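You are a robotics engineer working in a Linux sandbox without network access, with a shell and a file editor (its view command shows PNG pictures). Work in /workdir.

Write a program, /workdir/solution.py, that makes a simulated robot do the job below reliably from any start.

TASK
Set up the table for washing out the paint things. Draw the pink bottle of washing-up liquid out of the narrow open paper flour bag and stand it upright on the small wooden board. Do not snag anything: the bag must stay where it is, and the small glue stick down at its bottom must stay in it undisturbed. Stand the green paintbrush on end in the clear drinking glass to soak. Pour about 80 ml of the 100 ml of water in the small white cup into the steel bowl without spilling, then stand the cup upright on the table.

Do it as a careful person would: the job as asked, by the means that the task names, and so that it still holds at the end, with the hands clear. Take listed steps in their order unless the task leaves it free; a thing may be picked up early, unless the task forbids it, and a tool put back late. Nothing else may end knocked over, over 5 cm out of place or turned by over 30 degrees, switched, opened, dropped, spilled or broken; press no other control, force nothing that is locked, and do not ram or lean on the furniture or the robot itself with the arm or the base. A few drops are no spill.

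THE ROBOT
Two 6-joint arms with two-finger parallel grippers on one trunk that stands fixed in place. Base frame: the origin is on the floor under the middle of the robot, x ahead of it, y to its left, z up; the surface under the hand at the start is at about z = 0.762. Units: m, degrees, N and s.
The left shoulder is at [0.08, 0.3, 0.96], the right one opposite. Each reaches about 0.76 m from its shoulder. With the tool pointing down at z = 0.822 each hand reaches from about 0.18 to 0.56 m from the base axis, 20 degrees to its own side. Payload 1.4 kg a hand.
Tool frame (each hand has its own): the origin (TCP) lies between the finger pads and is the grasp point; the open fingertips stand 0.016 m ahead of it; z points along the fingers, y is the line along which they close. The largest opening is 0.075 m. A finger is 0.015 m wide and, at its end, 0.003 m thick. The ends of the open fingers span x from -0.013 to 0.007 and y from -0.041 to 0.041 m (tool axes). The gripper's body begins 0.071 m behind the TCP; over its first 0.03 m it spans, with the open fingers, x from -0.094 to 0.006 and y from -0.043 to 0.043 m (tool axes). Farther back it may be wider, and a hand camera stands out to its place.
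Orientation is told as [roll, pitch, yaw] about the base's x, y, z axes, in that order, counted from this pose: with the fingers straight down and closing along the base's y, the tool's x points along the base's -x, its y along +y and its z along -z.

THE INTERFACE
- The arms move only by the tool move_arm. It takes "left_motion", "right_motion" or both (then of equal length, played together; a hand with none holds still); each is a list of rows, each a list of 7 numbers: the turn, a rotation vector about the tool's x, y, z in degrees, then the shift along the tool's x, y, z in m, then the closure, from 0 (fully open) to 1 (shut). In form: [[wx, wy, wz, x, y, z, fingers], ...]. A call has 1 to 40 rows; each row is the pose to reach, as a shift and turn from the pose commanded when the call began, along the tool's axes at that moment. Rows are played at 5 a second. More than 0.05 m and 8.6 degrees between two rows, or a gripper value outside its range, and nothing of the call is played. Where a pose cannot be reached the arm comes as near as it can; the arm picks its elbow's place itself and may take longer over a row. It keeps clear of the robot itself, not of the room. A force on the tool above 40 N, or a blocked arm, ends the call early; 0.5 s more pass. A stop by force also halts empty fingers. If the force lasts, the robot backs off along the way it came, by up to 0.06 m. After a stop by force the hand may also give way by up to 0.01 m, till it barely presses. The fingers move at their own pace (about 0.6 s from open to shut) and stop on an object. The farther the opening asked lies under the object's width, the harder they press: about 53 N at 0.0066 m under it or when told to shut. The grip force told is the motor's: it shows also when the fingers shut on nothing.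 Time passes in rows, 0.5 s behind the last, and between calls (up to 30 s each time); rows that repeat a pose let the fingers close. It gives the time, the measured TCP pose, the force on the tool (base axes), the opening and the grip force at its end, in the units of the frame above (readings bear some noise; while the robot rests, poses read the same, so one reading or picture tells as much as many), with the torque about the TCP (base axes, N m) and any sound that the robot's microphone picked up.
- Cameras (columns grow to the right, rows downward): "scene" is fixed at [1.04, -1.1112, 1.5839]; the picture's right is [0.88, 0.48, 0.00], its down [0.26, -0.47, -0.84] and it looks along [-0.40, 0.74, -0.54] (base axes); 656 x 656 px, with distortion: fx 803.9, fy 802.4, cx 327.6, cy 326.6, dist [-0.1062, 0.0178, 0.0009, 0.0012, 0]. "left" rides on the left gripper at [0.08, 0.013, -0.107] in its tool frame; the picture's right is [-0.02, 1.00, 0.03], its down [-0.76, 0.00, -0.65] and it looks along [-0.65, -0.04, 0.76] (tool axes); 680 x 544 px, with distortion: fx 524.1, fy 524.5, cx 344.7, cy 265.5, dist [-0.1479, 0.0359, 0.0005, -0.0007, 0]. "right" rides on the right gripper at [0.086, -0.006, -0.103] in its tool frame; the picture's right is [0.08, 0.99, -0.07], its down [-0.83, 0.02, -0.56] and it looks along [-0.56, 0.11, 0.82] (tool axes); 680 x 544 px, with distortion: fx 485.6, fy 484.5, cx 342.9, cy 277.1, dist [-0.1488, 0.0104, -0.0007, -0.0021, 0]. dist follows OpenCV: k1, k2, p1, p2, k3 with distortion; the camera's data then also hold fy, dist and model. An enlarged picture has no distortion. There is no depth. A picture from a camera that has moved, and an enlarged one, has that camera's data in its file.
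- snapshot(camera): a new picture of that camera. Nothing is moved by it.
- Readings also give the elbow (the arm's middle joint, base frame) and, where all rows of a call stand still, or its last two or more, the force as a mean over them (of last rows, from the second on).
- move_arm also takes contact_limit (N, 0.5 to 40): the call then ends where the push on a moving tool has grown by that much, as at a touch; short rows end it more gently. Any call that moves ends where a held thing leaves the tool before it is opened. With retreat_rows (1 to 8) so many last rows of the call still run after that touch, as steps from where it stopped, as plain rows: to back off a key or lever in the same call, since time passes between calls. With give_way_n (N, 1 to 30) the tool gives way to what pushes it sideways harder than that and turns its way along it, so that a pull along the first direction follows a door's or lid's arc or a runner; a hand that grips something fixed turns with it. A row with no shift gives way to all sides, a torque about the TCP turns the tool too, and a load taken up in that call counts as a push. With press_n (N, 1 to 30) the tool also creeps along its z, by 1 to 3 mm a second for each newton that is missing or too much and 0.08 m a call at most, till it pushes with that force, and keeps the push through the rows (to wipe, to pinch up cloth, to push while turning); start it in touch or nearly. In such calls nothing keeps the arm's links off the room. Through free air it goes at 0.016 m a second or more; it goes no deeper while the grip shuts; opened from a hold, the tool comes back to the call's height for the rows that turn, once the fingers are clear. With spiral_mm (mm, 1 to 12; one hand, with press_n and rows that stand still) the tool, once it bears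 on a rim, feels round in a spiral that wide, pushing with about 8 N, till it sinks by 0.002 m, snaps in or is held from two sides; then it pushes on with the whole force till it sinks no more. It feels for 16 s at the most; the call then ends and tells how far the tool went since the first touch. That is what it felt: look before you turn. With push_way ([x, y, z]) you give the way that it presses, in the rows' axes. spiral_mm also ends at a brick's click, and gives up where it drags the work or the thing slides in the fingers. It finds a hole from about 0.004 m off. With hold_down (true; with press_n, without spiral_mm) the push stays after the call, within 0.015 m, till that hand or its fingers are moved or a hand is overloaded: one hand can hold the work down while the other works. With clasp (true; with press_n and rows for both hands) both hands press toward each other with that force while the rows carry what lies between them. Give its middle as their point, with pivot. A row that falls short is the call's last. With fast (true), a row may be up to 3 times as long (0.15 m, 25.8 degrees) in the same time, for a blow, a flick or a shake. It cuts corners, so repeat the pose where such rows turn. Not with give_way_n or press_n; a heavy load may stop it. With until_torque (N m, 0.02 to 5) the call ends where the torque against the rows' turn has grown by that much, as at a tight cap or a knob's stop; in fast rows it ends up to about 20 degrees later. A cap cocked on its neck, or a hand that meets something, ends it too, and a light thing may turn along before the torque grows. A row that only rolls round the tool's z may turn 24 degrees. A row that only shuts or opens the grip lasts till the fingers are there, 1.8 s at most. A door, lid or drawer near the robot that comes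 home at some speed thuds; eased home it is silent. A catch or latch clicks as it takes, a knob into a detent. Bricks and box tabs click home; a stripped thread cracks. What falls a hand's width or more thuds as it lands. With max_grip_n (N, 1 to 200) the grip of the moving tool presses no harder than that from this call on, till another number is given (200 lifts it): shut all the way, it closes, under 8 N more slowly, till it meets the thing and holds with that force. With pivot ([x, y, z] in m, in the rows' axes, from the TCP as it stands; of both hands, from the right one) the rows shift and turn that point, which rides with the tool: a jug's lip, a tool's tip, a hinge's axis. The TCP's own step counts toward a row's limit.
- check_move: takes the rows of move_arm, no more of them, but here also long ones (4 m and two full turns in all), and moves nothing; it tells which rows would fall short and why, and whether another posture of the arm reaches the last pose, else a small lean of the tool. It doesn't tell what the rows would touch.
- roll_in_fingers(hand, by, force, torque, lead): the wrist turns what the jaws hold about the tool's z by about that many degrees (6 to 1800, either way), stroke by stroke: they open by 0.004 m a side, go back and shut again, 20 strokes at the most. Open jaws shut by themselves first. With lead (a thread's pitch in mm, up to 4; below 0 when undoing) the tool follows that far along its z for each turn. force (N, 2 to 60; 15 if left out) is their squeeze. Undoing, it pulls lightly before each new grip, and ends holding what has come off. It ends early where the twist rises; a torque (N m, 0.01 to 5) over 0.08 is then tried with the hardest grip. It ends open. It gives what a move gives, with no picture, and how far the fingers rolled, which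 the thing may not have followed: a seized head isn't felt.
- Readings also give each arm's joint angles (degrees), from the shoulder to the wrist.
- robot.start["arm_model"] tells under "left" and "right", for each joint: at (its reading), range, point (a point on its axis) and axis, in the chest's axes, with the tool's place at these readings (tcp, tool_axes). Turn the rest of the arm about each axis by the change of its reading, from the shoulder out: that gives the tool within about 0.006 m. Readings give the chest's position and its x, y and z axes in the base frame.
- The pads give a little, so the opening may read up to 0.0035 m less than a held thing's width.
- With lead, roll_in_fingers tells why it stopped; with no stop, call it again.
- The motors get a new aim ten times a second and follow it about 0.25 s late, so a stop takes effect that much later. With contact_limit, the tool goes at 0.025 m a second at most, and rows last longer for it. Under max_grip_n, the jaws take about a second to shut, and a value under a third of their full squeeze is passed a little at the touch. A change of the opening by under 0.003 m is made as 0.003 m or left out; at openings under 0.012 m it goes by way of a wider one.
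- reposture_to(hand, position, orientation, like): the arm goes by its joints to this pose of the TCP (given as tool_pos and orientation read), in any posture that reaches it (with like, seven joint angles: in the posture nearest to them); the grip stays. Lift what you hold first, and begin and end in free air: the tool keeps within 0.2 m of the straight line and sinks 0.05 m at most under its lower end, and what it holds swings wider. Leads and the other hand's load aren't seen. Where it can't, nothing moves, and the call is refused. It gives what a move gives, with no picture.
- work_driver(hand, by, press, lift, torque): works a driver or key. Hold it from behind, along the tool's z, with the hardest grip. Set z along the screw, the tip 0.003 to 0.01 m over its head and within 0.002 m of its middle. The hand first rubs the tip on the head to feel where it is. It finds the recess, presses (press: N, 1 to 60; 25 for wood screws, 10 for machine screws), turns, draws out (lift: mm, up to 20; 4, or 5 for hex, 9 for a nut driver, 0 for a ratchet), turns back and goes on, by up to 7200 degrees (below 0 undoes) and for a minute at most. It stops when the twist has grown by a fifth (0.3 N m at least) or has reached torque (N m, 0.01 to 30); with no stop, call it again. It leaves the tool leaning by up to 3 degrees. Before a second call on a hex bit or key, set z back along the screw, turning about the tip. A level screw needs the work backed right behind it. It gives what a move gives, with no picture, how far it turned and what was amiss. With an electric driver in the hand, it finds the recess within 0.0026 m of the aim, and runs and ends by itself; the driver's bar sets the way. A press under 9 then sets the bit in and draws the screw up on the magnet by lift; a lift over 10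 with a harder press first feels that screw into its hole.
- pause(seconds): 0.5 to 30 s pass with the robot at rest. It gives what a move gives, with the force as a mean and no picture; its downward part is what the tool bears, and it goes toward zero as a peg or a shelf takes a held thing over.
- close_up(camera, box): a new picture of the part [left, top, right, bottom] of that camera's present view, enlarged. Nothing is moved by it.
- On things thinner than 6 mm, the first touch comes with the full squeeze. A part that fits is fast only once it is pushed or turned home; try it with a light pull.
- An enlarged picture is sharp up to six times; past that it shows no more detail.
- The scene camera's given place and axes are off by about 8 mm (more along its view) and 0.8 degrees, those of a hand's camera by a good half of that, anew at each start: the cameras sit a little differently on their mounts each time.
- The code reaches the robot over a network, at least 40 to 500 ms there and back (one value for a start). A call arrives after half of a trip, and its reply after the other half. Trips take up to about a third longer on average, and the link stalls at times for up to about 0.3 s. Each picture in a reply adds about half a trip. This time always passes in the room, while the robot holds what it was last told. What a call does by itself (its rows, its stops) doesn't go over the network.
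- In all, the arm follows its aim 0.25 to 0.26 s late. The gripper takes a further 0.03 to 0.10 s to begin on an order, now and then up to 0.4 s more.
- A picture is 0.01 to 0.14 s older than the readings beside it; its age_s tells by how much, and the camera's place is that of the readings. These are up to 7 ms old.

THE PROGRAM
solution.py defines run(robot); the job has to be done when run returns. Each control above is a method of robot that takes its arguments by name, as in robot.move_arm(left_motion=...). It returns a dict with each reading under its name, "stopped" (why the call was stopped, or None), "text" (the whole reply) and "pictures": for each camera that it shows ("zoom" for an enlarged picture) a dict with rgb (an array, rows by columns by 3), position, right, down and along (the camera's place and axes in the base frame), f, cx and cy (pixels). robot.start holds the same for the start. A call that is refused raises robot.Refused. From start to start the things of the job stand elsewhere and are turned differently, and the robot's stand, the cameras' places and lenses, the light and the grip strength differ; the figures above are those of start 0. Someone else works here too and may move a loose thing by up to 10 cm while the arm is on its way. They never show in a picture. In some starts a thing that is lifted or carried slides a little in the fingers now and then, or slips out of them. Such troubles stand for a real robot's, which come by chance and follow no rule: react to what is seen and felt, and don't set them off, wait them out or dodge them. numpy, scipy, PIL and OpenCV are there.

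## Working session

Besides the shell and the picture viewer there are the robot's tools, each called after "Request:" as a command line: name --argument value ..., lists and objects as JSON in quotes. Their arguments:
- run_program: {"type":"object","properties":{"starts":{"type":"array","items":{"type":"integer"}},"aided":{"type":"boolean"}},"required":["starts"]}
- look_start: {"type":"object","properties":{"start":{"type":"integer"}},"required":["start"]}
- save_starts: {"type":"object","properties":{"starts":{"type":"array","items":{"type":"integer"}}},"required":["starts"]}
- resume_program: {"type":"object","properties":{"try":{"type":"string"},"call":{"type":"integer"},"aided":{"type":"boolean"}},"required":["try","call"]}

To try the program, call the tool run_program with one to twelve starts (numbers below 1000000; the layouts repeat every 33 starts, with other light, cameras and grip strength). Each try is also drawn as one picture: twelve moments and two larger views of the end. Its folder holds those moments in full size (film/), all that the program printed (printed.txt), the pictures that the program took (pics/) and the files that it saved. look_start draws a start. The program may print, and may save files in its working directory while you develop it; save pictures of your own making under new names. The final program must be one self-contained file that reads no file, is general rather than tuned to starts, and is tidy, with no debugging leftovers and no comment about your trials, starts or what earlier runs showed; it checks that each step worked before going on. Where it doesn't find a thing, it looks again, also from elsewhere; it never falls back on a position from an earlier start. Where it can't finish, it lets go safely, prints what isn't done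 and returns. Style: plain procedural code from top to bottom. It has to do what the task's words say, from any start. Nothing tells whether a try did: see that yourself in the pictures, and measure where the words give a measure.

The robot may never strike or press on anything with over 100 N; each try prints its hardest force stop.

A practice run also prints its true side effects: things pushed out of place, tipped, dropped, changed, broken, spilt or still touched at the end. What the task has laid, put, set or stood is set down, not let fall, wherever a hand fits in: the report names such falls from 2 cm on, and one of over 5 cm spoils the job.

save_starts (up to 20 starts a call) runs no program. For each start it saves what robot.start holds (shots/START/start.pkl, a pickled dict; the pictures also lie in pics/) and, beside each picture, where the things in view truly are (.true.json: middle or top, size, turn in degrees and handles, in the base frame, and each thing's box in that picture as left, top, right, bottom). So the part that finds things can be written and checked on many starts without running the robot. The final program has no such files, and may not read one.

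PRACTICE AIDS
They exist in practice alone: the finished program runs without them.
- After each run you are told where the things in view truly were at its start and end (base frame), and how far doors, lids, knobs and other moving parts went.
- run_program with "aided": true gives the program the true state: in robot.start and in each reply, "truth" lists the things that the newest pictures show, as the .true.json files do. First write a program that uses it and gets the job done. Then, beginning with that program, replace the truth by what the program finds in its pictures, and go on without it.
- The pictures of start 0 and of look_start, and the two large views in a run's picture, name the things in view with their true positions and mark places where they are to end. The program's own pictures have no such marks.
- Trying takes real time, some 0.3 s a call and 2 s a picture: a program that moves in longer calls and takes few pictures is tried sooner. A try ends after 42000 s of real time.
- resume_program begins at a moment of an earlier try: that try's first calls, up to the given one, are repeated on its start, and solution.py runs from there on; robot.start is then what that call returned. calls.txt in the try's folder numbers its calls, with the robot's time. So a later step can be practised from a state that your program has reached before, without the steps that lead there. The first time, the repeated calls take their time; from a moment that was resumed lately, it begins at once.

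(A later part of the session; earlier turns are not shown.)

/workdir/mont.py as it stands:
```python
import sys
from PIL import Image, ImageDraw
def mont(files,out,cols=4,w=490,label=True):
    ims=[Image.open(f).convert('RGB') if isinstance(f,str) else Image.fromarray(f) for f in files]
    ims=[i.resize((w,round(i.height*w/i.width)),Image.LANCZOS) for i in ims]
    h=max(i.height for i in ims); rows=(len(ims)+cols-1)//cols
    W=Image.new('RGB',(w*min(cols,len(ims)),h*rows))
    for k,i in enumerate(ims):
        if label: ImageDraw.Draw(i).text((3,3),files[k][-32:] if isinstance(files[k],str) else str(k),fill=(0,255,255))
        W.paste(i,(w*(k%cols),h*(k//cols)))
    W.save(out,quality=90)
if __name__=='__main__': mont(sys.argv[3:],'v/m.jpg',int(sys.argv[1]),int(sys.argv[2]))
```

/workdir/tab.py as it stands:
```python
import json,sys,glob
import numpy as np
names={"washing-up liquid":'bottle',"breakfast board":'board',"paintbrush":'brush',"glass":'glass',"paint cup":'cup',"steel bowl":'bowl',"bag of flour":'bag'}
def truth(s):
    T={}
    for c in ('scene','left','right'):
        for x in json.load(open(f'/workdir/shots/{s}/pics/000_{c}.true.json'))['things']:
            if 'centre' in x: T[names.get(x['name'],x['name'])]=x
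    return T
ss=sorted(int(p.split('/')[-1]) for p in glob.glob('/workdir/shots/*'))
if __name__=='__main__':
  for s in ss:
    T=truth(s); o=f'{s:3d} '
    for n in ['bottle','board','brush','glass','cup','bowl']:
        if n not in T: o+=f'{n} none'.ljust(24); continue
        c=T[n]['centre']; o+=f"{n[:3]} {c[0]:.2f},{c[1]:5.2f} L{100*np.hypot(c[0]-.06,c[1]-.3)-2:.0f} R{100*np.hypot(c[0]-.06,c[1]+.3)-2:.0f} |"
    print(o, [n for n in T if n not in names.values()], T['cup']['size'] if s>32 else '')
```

View /workdir/v/m.jpg

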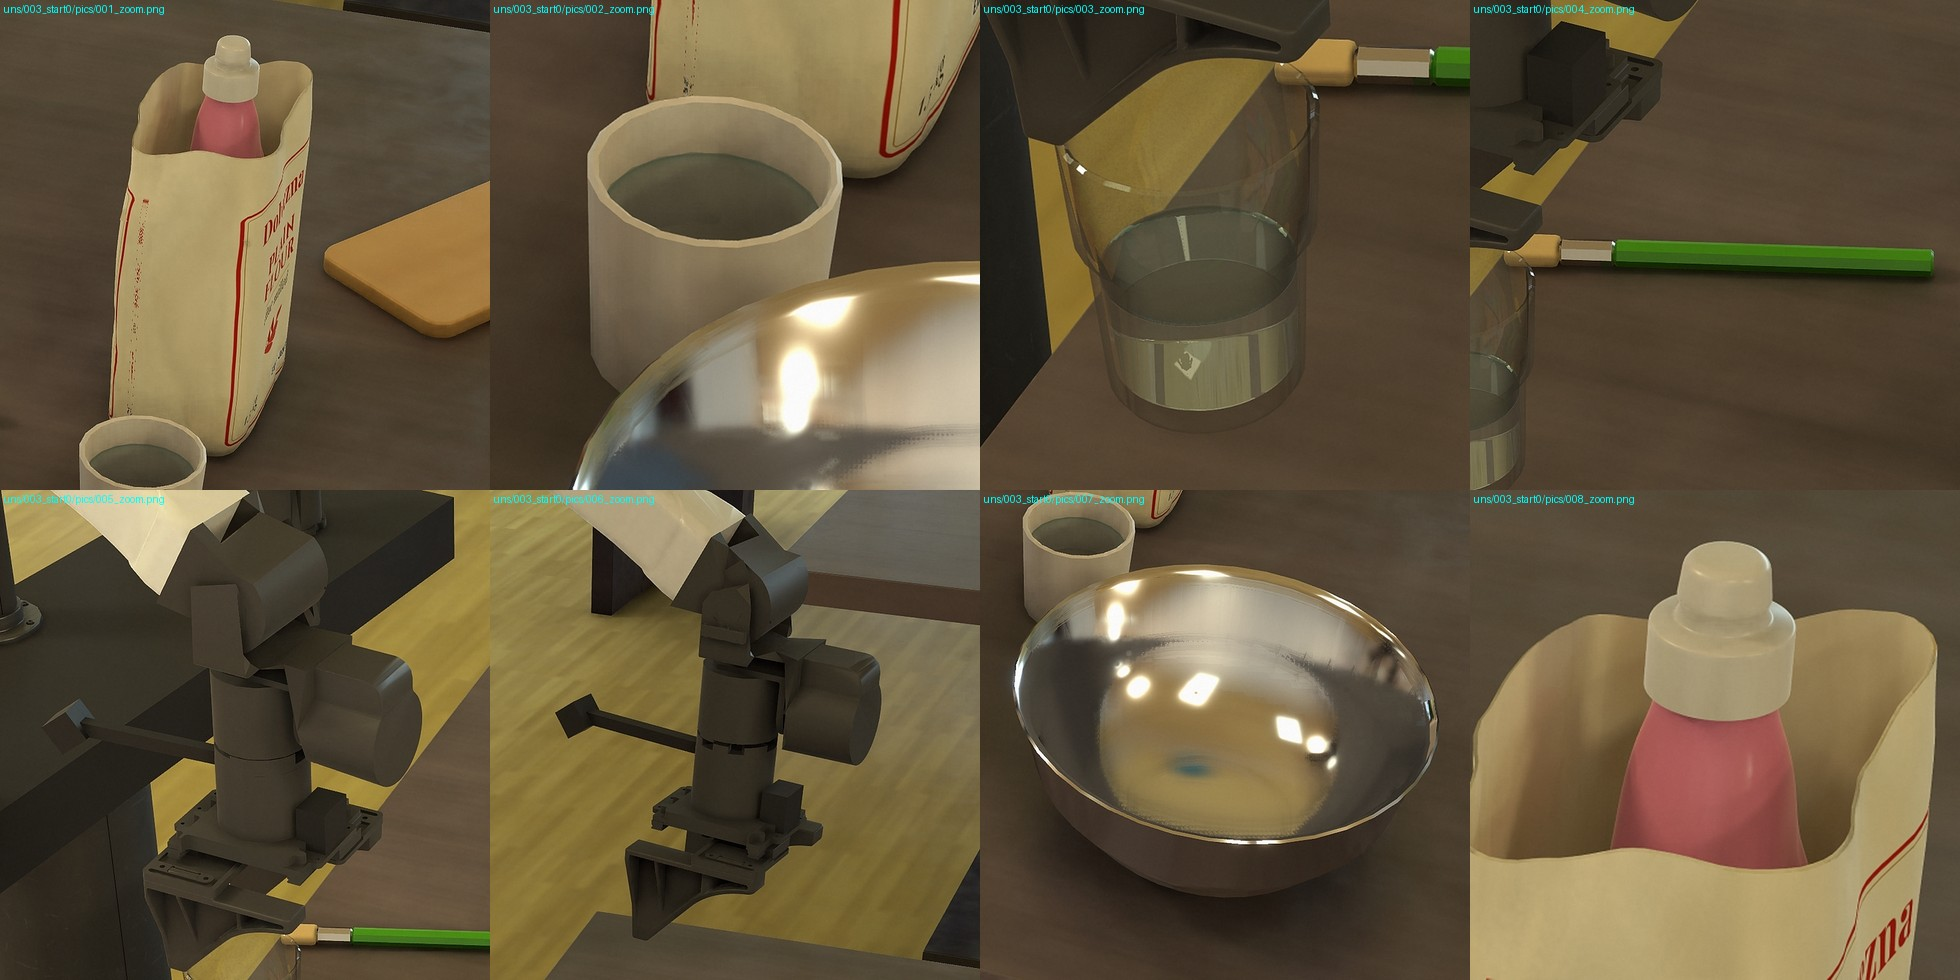

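```bash
cd /workdir; mkdir -p dev; cat > dev/kin0.py <<'E'
import numpy as np, pickle, time, cv2
from scipy.spatial.transform import Rotation as Rot
SIDE={'left':-1.,'right':1.}
R0=np.diag([-1.,1,-1])
TCPW=np.array([0.044,0,0.1664])
LO=np.array([-148,-88,2,-88,2,-118.]);HI=np.array([173,118,175,88,178,118.])
def rot(ax,a): return Rot.from_euler(ax,a,degrees=True).as_matrix()
def pose(R,p):
    R=np.asarray(R);p=np.asarray(p,float)
    T=np.zeros(np.broadcast_shapes(R.shape[:-2],p.shape[:-1])+(4,4));T[...,:3,:3]=R;T[...,:3,3]=p;T[...,3,3]=1;return T
def fk(h,q):
    s=SIDE[h];q=np.asarray(q,float)
    a2=np.radians(q[1]);a3=a2+np.radians(q[2]);a4=a3+np.radians(q[3])
    r=.02+.264*np.sin(a2)+.245*np.sin(a3)-.06*np.cos(a3)+.0739*np.sin(a4)
    z=.96+.264*np.cos(a2)+.245*np.cos(a3)+.06*np.sin(a3)+.0739*np.cos(a4)
    R=rot('z',s*q[0])@rot('y',np.degrees(a4))@rot('x',s*(q[4]-90))@rot('z',s*q[5])
    a=np.radians(s*q[0])
    return pose(R,np.array([.06+r*np.cos(a),-.3*s+r*np.sin(a),z])+R@TCPW)
def ik(h,T):
    s=SIDE[h];R=T[:3,:3];W=T[:3,3]-R@TCPW-[.06,-.3*s,.96]
    a=np.arctan2(W[1],W[0]);M=rot('z',-np.degrees(a))@R
    p=np.arctan2(M[0,2],M[2,2])%(2*np.pi);e=np.arcsin(-M[1,2]);c=np.arctan2(M[1,0],M[1,1])
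    r=np.hypot(W[0],W[1])-.02-.0739*np.sin(p);z=W[2]-.0739*np.cos(p)
    L2=np.hypot(.245,.06);d=np.hypot(r,z);cb=(d*d-.264**2-L2**2)/(2*.264*L2)
    if abs(cb)>1: return None
    b=np.arccos(cb);q2=np.arctan2(r,z)-np.arctan2(L2*np.sin(b),.264+L2*np.cos(b));q3=b+np.arctan2(.06,.245)
    q=np.degrees([s*a,q2,q3,p-q2-q3,np.pi/2+s*e,s*c])
    return q if (q>LO).all() and (q<HI).all() else None
S={}
def measured(r,h): return pose(rot('xyz',r[h+'_orientation'])@R0,r[h+'_tool_pos'])
def joints(r,h): return np.delete(np.array(r[h+'_joint angles']),2)
def init(robot):
    S['robot']=robot;S['r']=robot.start;S['log']=[]
    for h in SIDE: S[h]=dict(cmd=measured(robot.start,h),grip=0.)
def dist(A,B): return np.linalg.norm(A[:3,3]-B[:3,3]),np.degrees(Rot.from_matrix(A[:3,:3].T@B[:3,:3]).magnitude())
def play(h,Ts,grip=None,**kw):
    if grip is not None: S[h]['grip']=grip
    for i in range(0,len(Ts),40):
        c=S[h]['cmd'];ch=Ts[i:i+40]
        rows=[[*map(float,Rot.from_matrix(D[:3,:3]).as_rotvec(degrees=True)),*map(float,D[:3,3]),S[h]['grip']] for D in np.linalg.inv(c)@np.array(ch)]
        r=S['r']=S['robot'].move_arm(**{h+'_motion':rows},**kw)
        S[h]['cmd']=ch[-1]
        odd=[k+': '+str(v) for k,v in r.items() if 'reach' in k or 'sound' in k]
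        if r['stopped'] or odd:
            print('STOP',r['stopped'],odd)
            if r['stopped']: S[h]['cmd']=measured(r,h);break
    return r
def ease(n): t=np.arange(1,n+1)/n;return t*t*(3-2*t)
def blend(A,B,t): return pose(A[:3,:3]@Rot.from_rotvec(t*Rot.from_matrix(A[:3,:3].T@B[:3,:3]).as_rotvec()).as_matrix(),A[:3,3]+t*(B[:3,3]-A[:3,3]))
def line(h,B,v=.03,w=5,**kw):
    A=S[h]['cmd'];d,a=dist(A,B);n=int(np.ceil(max(d/v,a/w,1)))
    return play(h,[blend(A,B,t) for t in ease(n)],**kw)
def jmove(h,B,**kw):
    qa=ik(h,S[h]['cmd']);qb=ik(h,B)
    if qa is None: qa=joints(S['r'],h)
    for n in range(1,200):
        Ts=[fk(h,qa+t*(qb-qa)) for t in ease(n)]
        if all(d<.048 and a<8.3 for d,a in (dist(x,y) for x,y in zip([S[h]['cmd']]+Ts,Ts))): break
    return play(h,Ts,**kw)
def tool(p,az,pitch,roll=0): return pose(rot('z',az)@rot('y',90+pitch)@rot('z',roll),p)
def err(h):
    M=measured(S['r'],h);C=S[h]['cmd']
    return np.round(1000*(M[:3,3]-C[:3,3]),1),np.round(Rot.from_matrix(M[:3,:3]@C[:3,:3].T).as_rotvec(degrees=True),1)
def snap(cam,box=None,tag=''):
    r=S['robot'].snapshot(camera=cam) if box is None else S['robot'].close_up(camera=cam,box=[int(b) for b in box])
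    p=list(r['pictures'].values())[0]
    S['log'].append(dict(cam=cam,tag=tag,pic=p,truth=r.get('truth'),r={k:v for k,v in S['r'].items() if k not in('pictures','text')}))
    return r
def save(): pickle.dump(S['log'],open('log.pkl','wb'))
E
cat > dev/exp1.py <<'E'
def run(robot):
    init(robot)
    for h in SIDE:
        T=S[h]['cmd'].copy();T[2,3]=.98;line(h,T)
    P={'left':[([.4,.3,1.05],-20,75,0),([.5,.2,1.05],-20,70,0),([.5,.25,.9],-10,80,0),([.55,.25,1.05],-10,70,60),([.62,.3,1.05],0,55,90),([.45,.1,1.05],-30,70,-30),([.45,.0,1.05],-35,75,0),([.4,.3,1.05],-20,75,0)],
       'right':[([.4,-.3,1.05],15,75,0),([.5,-.2,1.05],15,70,0),([.52,-.2,.9],15,80,0),([.55,-.25,1.05],10,70,-40),([.62,-.35,1.05],0,55,-70),([.5,-.1,1.05],25,70,50),([.55,-.18,.92],15,50,0),([.4,-.3,1.05],15,75,0)]}
    for h in SIDE:
        for a in P[h]:
            T=tool(*a)
            if ik(h,T) is None: print('no ik',a);continue
            r=jmove(h,T);print(h,a,err(h),np.round(joints(r,h)-ik(h,T),1),r[h+'_force'],np.round(dist(fk(h,joints(r,h)),measured(r,h)),4))
            snap(h)
    snap('scene')
    save()
E
cat dev/kin0.py dev/exp1.py > solution.py
```

```text
(no output)
```

Request:
run_program --starts '[0,33,66,99]' --aided true

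```text
start 0: the program ran to its end; ended at 31 s after 23 calls; force stops 0; side effects: none; picture: runs/004_start0/film.png
truly, at the start (base frame, m): washing-up liquid middle [0.626, 0.025, 0.878], turned -85.0 degrees; breakfast board middle [0.724, 0.238, 0.768], turned -26.0 degrees; paintbrush middle [0.442, -0.113, 0.769], turned -154.0 degrees; glass top [0.419, -0.296, 0.771], turned 50.0 degrees; paint cup middle [0.652, -0.131, 0.792], turned -92.0 degrees; steel bowl middle [0.794, -0.268, 0.808], turned -100.0 degrees; glass middle [0.419, -0.296, 0.81], turned 50.0 degrees; bag of flour middle [0.628, 0.01, 0.856], turned -85.0 degrees
truly, at the end (base frame, m): washing-up liquid middle [0.626, 0.025, 0.878], turned -85.0 degrees; breakfast board middle [0.724, 0.238, 0.768], turned -26.0 degrees; paintbrush middle [0.442, -0.113, 0.769], turned -154.0 degrees; glass top [0.419, -0.296, 0.771], turned 50.0 degrees; paint cup middle [0.652, -0.131, 0.792], turned -92.0 degrees; steel bowl middle [0.794, -0.268, 0.808], turned -100.0 degrees; wall table top [1.603, 0.216, 0.762], turned -81.0 degrees; glass middle [0.419, -0.296, 0.81], turned 50.0 degrees; bag of flour middle [0.628, 0.01, 0.856], turned -85.0 degrees
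left ([0.4, 0.3, 1.05], -20, 75, 0) (array([-0.1, -0.8, -3.8]), array([0.2, 1.3, 0.2])) [ 0.2  1.1 -0.6  0.7  0.3  0.4] [2.9, -0.9, -0.5] [0.0003 0.0603]
no ik ([0.5, 0.2, 1.05], -20, 70, 0)
left ([0.5, 0.25, 0.9], -10, 80, 0) (array([-2.5,  4. ,  2.9]), array([-0.2,  0. , -0.1])) [-0.5 -0.7  0.7  0.1 -0.3 -0.5] [-6.8, 2.0, -0.7] [0.0005 0.0747]
no ik ([0.55, 0.25, 1.05], -10, 70, 60)
left ([0.62, 0.3, 1.05], 0, 55, 90) (array([ 1. , -4.3, -8.2]), array([-0.4,  0.7, -0.1])) [ 0.4  0.6  0.4 -0.3 -0.2  0.5] [-8.1, 0.8, -5.5] [0.0004 0.1067]
left ([0.45, 0.1, 1.05], -30, 70, -30) (array([ 2.2,  1.9, -3.1]), array([ 0.4,  0.2, -0. ])) [-0.3  0.6 -0.3  0.1  0.1 -0.4] [6.2, -3.0, 4.0] [0.0004 0.0577]
no ik ([0.45, 0.0, 1.05], -35, 75, 0)
left ([0.4, 0.3, 1.05], -20, 75, 0) (array([ 1.2, -3.5, -3.2]), array([0.3, 0.4, 0. ])) [ 0.7  0.6  0.  -0.2  0.4  0.7] [3.7, -0.5, 1.5] [0.0004 0.0747]
right ([0.4, -0.3, 1.05], 15, 75, 0) (array([-0.5,  0. , -3.3]), array([-0. ,  0.8, -0. ])) [0.  0.6 0.  0.3 0.  0. ] [6.0, -0.1, 2.5] [0.0004 0.095 ]
no ik ([0.5, -0.2, 1.05], 15, 70, 0)
right ([0.52, -0.2, 0.9], 15, 80, 0) (array([-0.8, -1.4,  4. ]), array([ 0.4, -0.3,  0.1])) [-0.2 -0.9  0.6 -0.1 -0.3 -0.2] [-12.5, -3.2, -2.7] [0.0005 0.0635]
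no ik ([0.55, -0.25, 1.05], 10, 70, -40)
right ([0.62, -0.35, 1.05], 0, 55, -70) (array([-0.1,  2.6, -5.2]), array([ 0.2,  0.5, -0.1])) [ 0.2 -0.2  1.4 -0.7 -0.   0.4] [10.7, 0.0, 4.1] [0.0002 0.0514]
no ik ([0.5, -0.1, 1.05], 25, 70, 50)
right ([0.55, -0.18, 0.92], 15, 50, 0) (array([-1.1, -4.5, -6.3]), array([-0.3,  0.8, -0.2])) [-0.5  0.5  0.3  0.1 -0.1 -0.3] [5.4, 0.5, 0.3] [0.0002 0.0371]
right ([0.4, -0.3, 1.05], 15, 75, 0) (array([-0.3,  0.4, -4.4]), array([-0.5,  0.6, -0.1])) [ 0.2  0.2  0.7 -0.4  0.5  0.2] [6.6, 0.6, 3.0] [0.0006 0.0998]

start 33: the program ran to its end; ended at 28 s after 23 calls; force stops 0; side effects: none; picture: runs/004_start33/film.png
truly, at the start (base frame, m): washing-up liquid middle [0.626, 0.025, 0.878], turned -85.0 degrees; breakfast board middle [0.724, 0.238, 0.768], turned -26.0 degrees; paintbrush middle [0.442, -0.113, 0.769], turned -154.0 degrees; glass top [0.419, -0.296, 0.771], turned 50.0 degrees; paint cup middle [0.652, -0.131, 0.792], turned -92.0 degrees; steel bowl middle [0.794, -0.268, 0.808], turned -100.0 degrees; glass middle [0.419, -0.296, 0.81], turned 50.0 degrees; bag of flour middle [0.628, 0.01, 0.856], turned -85.0 degrees
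truly, at the end (base frame, m): washing-up liquid middle [0.626, 0.025, 0.878], turned -85.0 degrees; breakfast board middle [0.724, 0.238, 0.768], turned -26.0 degrees; paintbrush middle [0.442, -0.113, 0.769], turned -154.0 degrees; glass top [0.419, -0.296, 0.771], turned 50.0 degrees; paint cup middle [0.652, -0.131, 0.792], turned -92.0 degrees; steel bowl middle [0.794, -0.268, 0.808], turned -100.0 degrees; wall table top [1.603, 0.216, 0.762], turned -81.0 degrees; glass middle [0.419, -0.296, 0.81], turned 50.0 degrees; bag of flour middle [0.628, 0.01, 0.856], turned -85.0 degrees
left ([0.4, 0.3, 1.05], -20, 75, 0) (array([-1.3, -0.9, -5.8]), array([0.3, 1.3, 0.2])) [0.2 0.7 0.5 0.1 0.4 0.4] [0.6, -0.4, -1.0] [0.0006 0.1247]
no ik ([0.5, 0.2, 1.05], -20, 70, 0)
left ([0.5, 0.25, 0.9], -10, 80, 0) (array([-2.7,  0.7,  3.6]), array([-0. , -0.2, -0.2])) [-0.1 -1.   0.9 -0.1 -0.1 -0.2] [-11.1, 2.6, -1.9] [0.0003 0.0648]
no ik ([0.55, 0.25, 1.05], -10, 70, 60)
left ([0.62, 0.3, 1.05], 0, 55, 90) (array([ 1.3, -2.5, -3.6]), array([-0.3,  0.3, -0. ])) [ 0.2  0.4 -0.2 -0.1 -0.2  0.4] [-1.9, 0.2, -1.3] [0.0006 0.1177]
left ([0.45, 0.1, 1.05], -30, 70, -30) (array([ 4.9,  0.9, -5.6]), array([ 0.5, -0.1, -0.1])) [-0.2  0.9 -0.2 -0.5  0.3 -0.4] [6.1, -1.4, 3.5] [0.0002 0.1056]
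no ik ([0.45, 0.0, 1.05], -35, 75, 0)
left ([0.4, 0.3, 1.05], -20, 75, 0) (array([ 1.7, -1. , -3. ]), array([0.3, 0.8, 0.2])) [ 0.3  1.1 -0.7  0.3  0.4  0.5] [5.2, -1.1, 3.1] [0.0006 0.0992]
right ([0.4, -0.3, 1.05], 15, 75, 0) (array([-1.7, -1.1, -4.7]), array([-0.1,  1.2, -0.6])) [-0.2  0.5  0.4  0.3  0.2  0.4] [-0.9, -0.2, -3.2] [0.0004 0.1104]
no ik ([0.5, -0.2, 1.05], 15, 70, 0)
right ([0.52, -0.2, 0.9], 15, 80, 0) (array([-1.3, -1.3,  4.8]), array([ 0.2, -0.5,  0.1])) [-0.1 -1.2  1.1 -0.4 -0.2 -0.3] [-0.8, -1.1, 1.0] [0.0003 0.0886]
no ik ([0.55, -0.25, 1.05], 10, 70, -40)
right ([0.62, -0.35, 1.05], 0, 55, -70) (array([ 1. ,  3.5, -6.2]), array([ 0.2,  0.7, -0.1])) [ 0.3  0.8 -0.4  0.3  0.1  0.5] [6.7, 0.9, 3.2] [0.0007 0.0359]
no ik ([0.5, -0.1, 1.05], 25, 70, 50)
right ([0.55, -0.18, 0.92], 15, 50, 0) (array([ 0.5, -3.1, -5. ]), array([-0.5,  1. , -0.1])) [-0.4  1.  -0.8  0.9  0.  -0.3] [7.1, 2.1, 0.5] [0.0003 0.0793]
right ([0.4, -0.3, 1.05], 15, 75, 0) (array([ 0.3,  1.4, -5.2]), array([-0.1,  0.6, -0.3])) [ 0.2  0.3  0.8 -0.6  0.2  0.5] [-3.7, 0.2, -4.6] [0.0005 0.1109]

start 66: the program ran to its end; ended at 32 s after 23 calls; force stops 0; side effects: none; picture: runs/004_start66/film.png
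truly, at the start (base frame, m): washing-up liquid middle [0.626, 0.025, 0.878], turned -85.0 degrees; breakfast board middle [0.724, 0.238, 0.768], turned -26.0 degrees; paintbrush middle [0.442, -0.113, 0.769], turned -154.0 degrees; glass top [0.419, -0.296, 0.771], turned 50.0 degrees; paint cup middle [0.652, -0.131, 0.792], turned -92.0 degrees; steel bowl middle [0.794, -0.268, 0.808], turned -100.0 degrees; glass middle [0.419, -0.296, 0.81], turned 50.0 degrees; bag of flour middle [0.628, 0.01, 0.856], turned -85.0 degrees
truly, at the end (base frame, m): washing-up liquid middle [0.626, 0.025, 0.878], turned -85.0 degrees; breakfast board middle [0.724, 0.238, 0.768], turned -26.0 degrees; paintbrush middle [0.442, -0.113, 0.769], turned -154.0 degrees; glass top [0.419, -0.296, 0.771], turned 50.0 degrees; paint cup middle [0.652, -0.131, 0.792], turned -92.0 degrees; steel bowl middle [0.794, -0.268, 0.808], turned -100.0 degrees; wall table top [1.603, 0.216, 0.762], turned -81.0 degrees; glass middle [0.419, -0.296, 0.81], turned 50.0 degrees; bag of flour middle [0.628, 0.01, 0.856], turned -85.0 degrees
left ([0.4, 0.3, 1.05], -20, 75, 0) (array([ 0.1,  0.4, -4. ]), array([0.5, 1. , 0.3])) [0.2 0.7 0.  0.2 0.6 0.4] [0.7, -0.1, -1.0] [0.0004 0.0506]
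no ik ([0.5, 0.2, 1.05], -20, 70, 0)
left ([0.5, 0.25, 0.9], -10, 80, 0) (array([-1.7,  2. ,  3. ]), array([-0.3, -0.5, -0.1])) [-0.3 -1.   1.1 -0.5 -0.3 -0.4] [-9.6, 2.0, -2.2] [0.0001 0.09  ]
no ik ([0.55, 0.25, 1.05], -10, 70, 60)
left ([0.62, 0.3, 1.05], 0, 55, 90) (array([-0.4, -1.7, -1.6]), array([-0.3,  0.3, -0. ])) [ 0.1  0.2 -0.2  0.2 -0.2  0.3] [3.5, -1.0, 0.2] [0.0004 0.0189]
left ([0.45, 0.1, 1.05], -30, 70, -30) (array([ 1.7,  0.8, -4.4]), array([0.3, 0.2, 0. ])) [-0.1  0.3  0.6 -0.5  0.1 -0.2] [7.0, -3.7, 2.6] [0.0004 0.0664]
no ik ([0.45, 0.0, 1.05], -35, 75, 0)
left ([0.4, 0.3, 1.05], -20, 75, 0) (array([ 1.9, -0.6, -1.7]), array([0.1, 0.5, 0.1])) [ 0.1  0.9 -0.7  0.3  0.1  0.2] [0.4, -1.3, -1.2] [0.0003 0.063 ]
right ([0.4, -0.3, 1.05], 15, 75, 0) (array([-0.3, -0.5, -5.8]), array([-0.1,  1.4, -0.1])) [-0.1  0.9  0.1  0.4  0.   0. ] [3.3, 1.0, -0.6] [0.0002 0.0463]
no ik ([0.5, -0.2, 1.05], 15, 70, 0)
right ([0.52, -0.2, 0.9], 15, 80, 0) (array([-0.9, -1.1,  4.6]), array([ 0.2, -0.5,  0.1])) [-0.1 -1.   0.9 -0.3 -0.2 -0.2] [-10.9, -1.6, -2.6] [0.0007 0.1209]
no ik ([0.55, -0.25, 1.05], 10, 70, -40)
right ([0.62, -0.35, 1.05], 0, 55, -70) (array([ 1.2,  1.7, -5.5]), array([ 0.3,  0.7, -0.1])) [ 0.1  0.9 -0.7  0.4 -0.1  0.4] [-6.0, 0.4, -3.7] [0.0005 0.0883]
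no ik ([0.5, -0.1, 1.05], 25, 70, 50)
right ([0.55, -0.18, 0.92], 15, 50, 0) (array([ 0.5, -2.5, -4.8]), array([-0.4,  0.8,  0.1])) [-0.4  0.9 -0.6  0.6 -0.2 -0.5] [8.8, 0.6, 0.7] [0.0004 0.0628]
right ([0.4, -0.3, 1.05], 15, 75, 0) (array([-0.1,  1. , -6.8]), array([-0.2,  0.5, -0. ])) [ 0.3 -0.1  1.6 -1.1  0.2  0.2] [3.4, -0.8, 0.4] [0.0005 0.0814]

start 99: the program ran to its end; ended at 38 s after 23 calls; force stops 0; side effects: none; picture: runs/004_start99/film.png
truly, at the start (base frame, m): washing-up liquid middle [0.626, 0.025, 0.878], turned -85.0 degrees; breakfast board middle [0.724, 0.238, 0.768], turned -26.0 degrees; paintbrush middle [0.442, -0.113, 0.769], turned -154.0 degrees; glass top [0.419, -0.296, 0.771], turned 50.0 degrees; paint cup middle [0.652, -0.131, 0.792], turned -92.0 degrees; steel bowl middle [0.794, -0.268, 0.808], turned -100.0 degrees; glass middle [0.419, -0.296, 0.81], turned 50.0 degrees; bag of flour middle [0.628, 0.01, 0.856], turned -85.0 degrees
truly, at the end (base frame, m): washing-up liquid middle [0.626, 0.025, 0.878], turned -85.0 degrees; breakfast board middle [0.724, 0.238, 0.768], turned -26.0 degrees; paintbrush middle [0.442, -0.113, 0.769], turned -154.0 degrees; glass top [0.419, -0.296, 0.771], turned 50.0 degrees; paint cup middle [0.652, -0.131, 0.792], turned -92.0 degrees; steel bowl middle [0.794, -0.268, 0.808], turned -100.0 degrees; wall table top [1.603, 0.216, 0.762], turned -81.0 degrees; glass middle [0.419, -0.296, 0.81], turned 50.0 degrees; bag of flour middle [0.628, 0.01, 0.856], turned -85.0 degrees
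left ([0.4, 0.3, 1.05], -20, 75, 0) (array([ 0.2,  1.5, -5.4]), array([0.3, 1.2, 0.6])) [-0.1  0.8  0.2  0.1  0.4  0.5] [-4.1, -0.7, -5.4] [0.0004 0.0896]
no ik ([0.5, 0.2, 1.05], -20, 70, 0)
left ([0.5, 0.25, 0.9], -10, 80, 0) (array([-1. ,  2.4,  3.6]), array([-0.3, -0.1, -0.5])) [-0.4 -0.5  0.2  0.2 -0.4 -0.7] [-10.9, 2.1, -2.6] [0.0004 0.0754]
no ik ([0.55, 0.25, 1.05], -10, 70, 60)
left ([0.62, 0.3, 1.05], 0, 55, 90) (array([ 0.2, -1.9, -3.2]), array([-0.4,  0.5,  0.2])) [ 0.2  0.6 -0.7  0.6 -0.2  0.6] [-3.5, 0.6, -1.7] [0.0007 0.1062]
left ([0.45, 0.1, 1.05], -30, 70, -30) (array([ 1.9,  2.3, -4.3]), array([ 0.7,  0.3, -0.3])) [-0.2  0.6 -0.1  0.2  0.2 -0.6] [-0.2, 0.7, -0.9] [0.0005 0.1077]
no ik ([0.45, 0.0, 1.05], -35, 75, 0)
left ([0.4, 0.3, 1.05], -20, 75, 0) (array([ 1. , -1. , -2.2]), array([0.1, 0.7, 0.2])) [ 0.2  0.8 -0.5  0.4  0.2  0.4] [5.3, -0.8, 4.5] [0.0003 0.0709]
right ([0.4, -0.3, 1.05], 15, 75, 0) (array([-1.6, -1. , -4.4]), array([-0.2,  1.2, -0.3])) [-0.1  0.6  0.2  0.4  0.2  0.1] [3.3, 1.4, 0.4] [0.0004 0.0357]
no ik ([0.5, -0.2, 1.05], 15, 70, 0)
right ([0.52, -0.2, 0.9], 15, 80, 0) (array([-4.2, -2.4,  3.9]), array([ 0.2, -0. , -0.1])) [-0.2 -1.7  2.2 -0.6 -0.2 -0.1] [-7.2, -2.5, -1.0] [0.0002 0.0612]
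no ik ([0.55, -0.25, 1.05], 10, 70, -40)
right ([0.62, -0.35, 1.05], 0, 55, -70) (array([ 0.7,  2.1, -3.6]), array([0. , 0.4, 0.1])) [ 0.2  0.5 -0.3  0.2 -0.   0.2] [12.5, 0.0, 4.9] [0.0005 0.1009]
no ik ([0.5, -0.1, 1.05], 25, 70, 50)
right ([0.55, -0.18, 0.92], 15, 50, 0) (array([ 0.1, -3.1, -4.4]), array([-0.4,  0.5,  0.1])) [-0.4  0.6 -0.1  0.1 -0.1 -0.5] [8.0, 1.4, 1.1] [0.0004 0.0413]
right ([0.4, -0.3, 1.05], 15, 75, 0) (array([ 0.9,  2. , -5.6]), array([-0.3,  0.7, -0. ])) [ 0.4  0.4  0.7 -0.5  0.3  0.4] [-1.8, 1.2, -3.6] [0.0003 0.0717]
```

```bash
cd /workdir; ls runs/004_start0 runs/004_start0/pics; python3 mont.py 4 490 runs/004_start0/pics/0{01,02,03,04,05,06,07,08,09,10,11}_*.png
```

```text
runs/004_start0:
calls.txt
film
film.png
log.pkl
pics
printed.txt
solution.py

runs/004_start0/pics:
000_left.json
000_left.png
000_right.json
000_right.png
000_scene.json
000_scene.png
004_left.json
004_left.png
007_left.json
007_left.png
009_left.json
009_left.png
012_left.json
012_left.png
014_left.json
014_left.png
016_right.json
016_right.png
019_right.json
019_right.png
021_right.json
021_right.png
024_right.json
024_right.png
026_right.json
026_right.png
027_scene.json
027_scene.pngTraceback (most recent call last):
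  File "/workdir/mont.py", line 12, in <module>
    if __name__=='__main__': mont(sys.argv[3:],'v/m.jpg',int(sys.argv[1]),int(sys.argv[2]))
                             ~~~~^^^^^^^^^^^^^^^^^^^^^^^^^^^^^^^^^^^^^^^^^^^^^^^^^^^^^^^^^^
  File "/workdir/mont.py", line 4, in mont
    ims=[Image.open(f).convert('RGB') if isinstance(f,str) else Image.fromarray(f) for f in files]
         ~~~~~~~~~~^^^
    fp = builtins.open(filename, "rb")
FileNotFoundError: [Errno 2] No such file or directory: 'runs/004_start0/pics/001_*.png'
```

View /workdir/v/m.jpg

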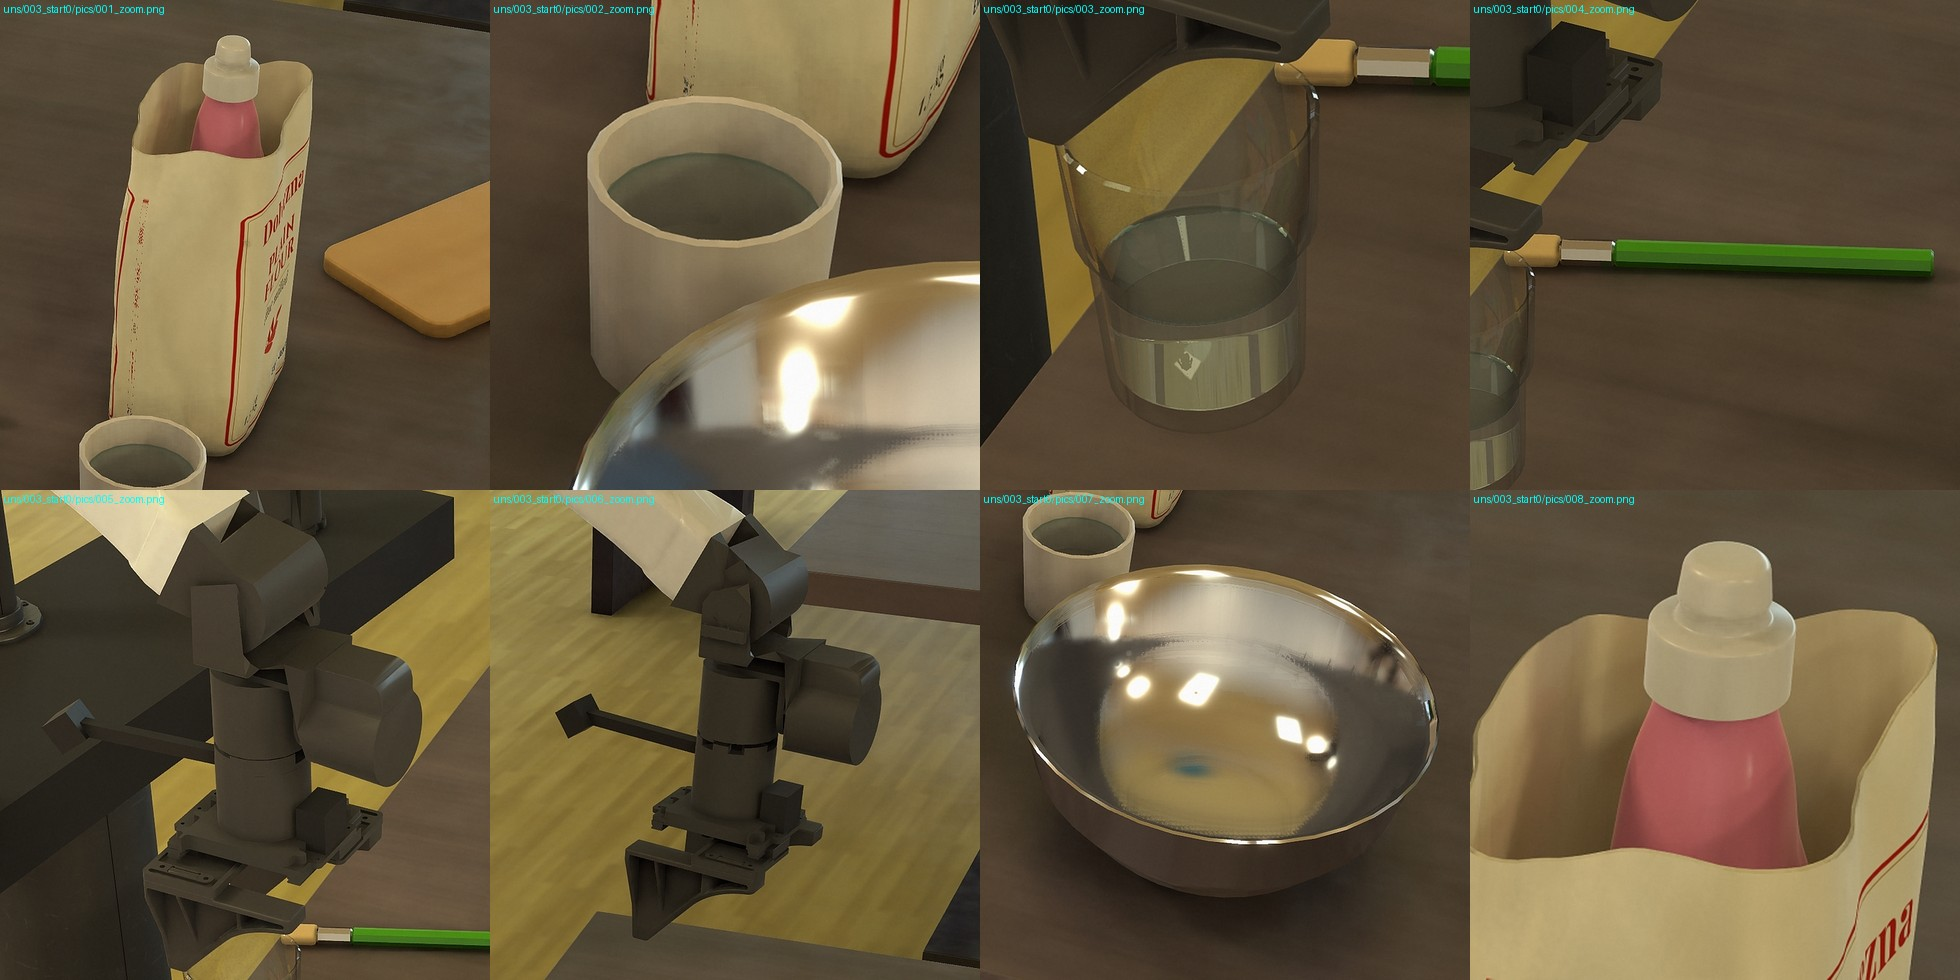

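```bash
cd /workdir; cat > dev/ov.py <<'E'
import numpy as np, cv2, pickle, sys
sys.path.insert(0,'/workdir'); sys.path.insert(0,'/workdir/dev')
from mont import mont
from tab import truth
from kin0 import *
def camT(p):
    R=np.array([p['right'],p['down'],p['along']]).T;u,_,vt=np.linalg.svd(R);return pose(u@vt,p['position'])
def proj(p,X,T=None):
    T=camT(p) if T is None else T
    c=(np.asarray(X)-T[:3,3])@T[:3,:3];z=np.maximum(c[...,2],1e-3);x=c[...,0]/z;y=c[...,1]/z
    if 'dist' in p:
        k1,k2,p1,p2,k3=p['dist'];r=np.minimum(x*x+y*y,1.6);g=1+k1*r+k2*r*r
        x,y=x*g+2*p1*x*y+p2*(r+2*x*x),y*g+p1*(r+2*y*y)+2*p2*x*y
    return np.stack([p['f']*x+p['cx'],p.get('fy',p['f'])*y+p['cy']],-1)
def circ(c,r,z,n=64):
    a=np.linspace(0,2*np.pi,n+1);return np.c_[c[0]+r*np.cos(a),c[1]+r*np.sin(a),np.full(n+1,z)]
def rect(t,z):
    c=t['centre'];sx,sy=np.array(t['size'][:2])/2;P=np.array([[sx,sy],[-sx,sy],[-sx,-sy],[sx,-sy],[sx,sy]])
    P=np.concatenate([np.linspace(P[i],P[i+1],10) for i in range(4)])
    return np.c_[P,np.zeros(len(P))]@rot('z',t['yaw']).T+[c[0],c[1],z]
def curves(T):
    C=[]
    for n,r in (('cup',.034),('bowl',.11),('glass',.0365),('bottle',.008)):
        if n in T:C.append(circ(T[n]['centre'],r,T[n]['foot_top_z'][1]))
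    if 'cup' in T:C.append(circ(T['cup']['centre'],.034,T['cup']['foot_top_z'][0]))
    for n in ('board','bag'):
        if n in T:C.append(rect(T[n],T[n]['foot_top_z'][1]))
    C.append(rect(T['brush'],T['brush']['centre'][2]))
    return C
def draw(im,p,C,T=None,col=(0,255,255)):
    for c in C: cv2.polylines(im,[np.round(np.clip(proj(p,c,T),-2000,2000)*8).astype(np.int32)],False,col,1,cv2.LINE_AA,3)
    return im
if __name__=='__main__':
    L=pickle.load(open(sys.argv[1]+'/log.pkl','rb'));T=truth(int(sys.argv[1].split('start')[1])%33)
    mont([draw(l['pic']['rgb'].copy(),l['pic'],curves(T)) for l in L],'/workdir/v/m.jpg',4,490)
E
python3 dev/ov.py runs/004_start0
```

```text
(no output)
```

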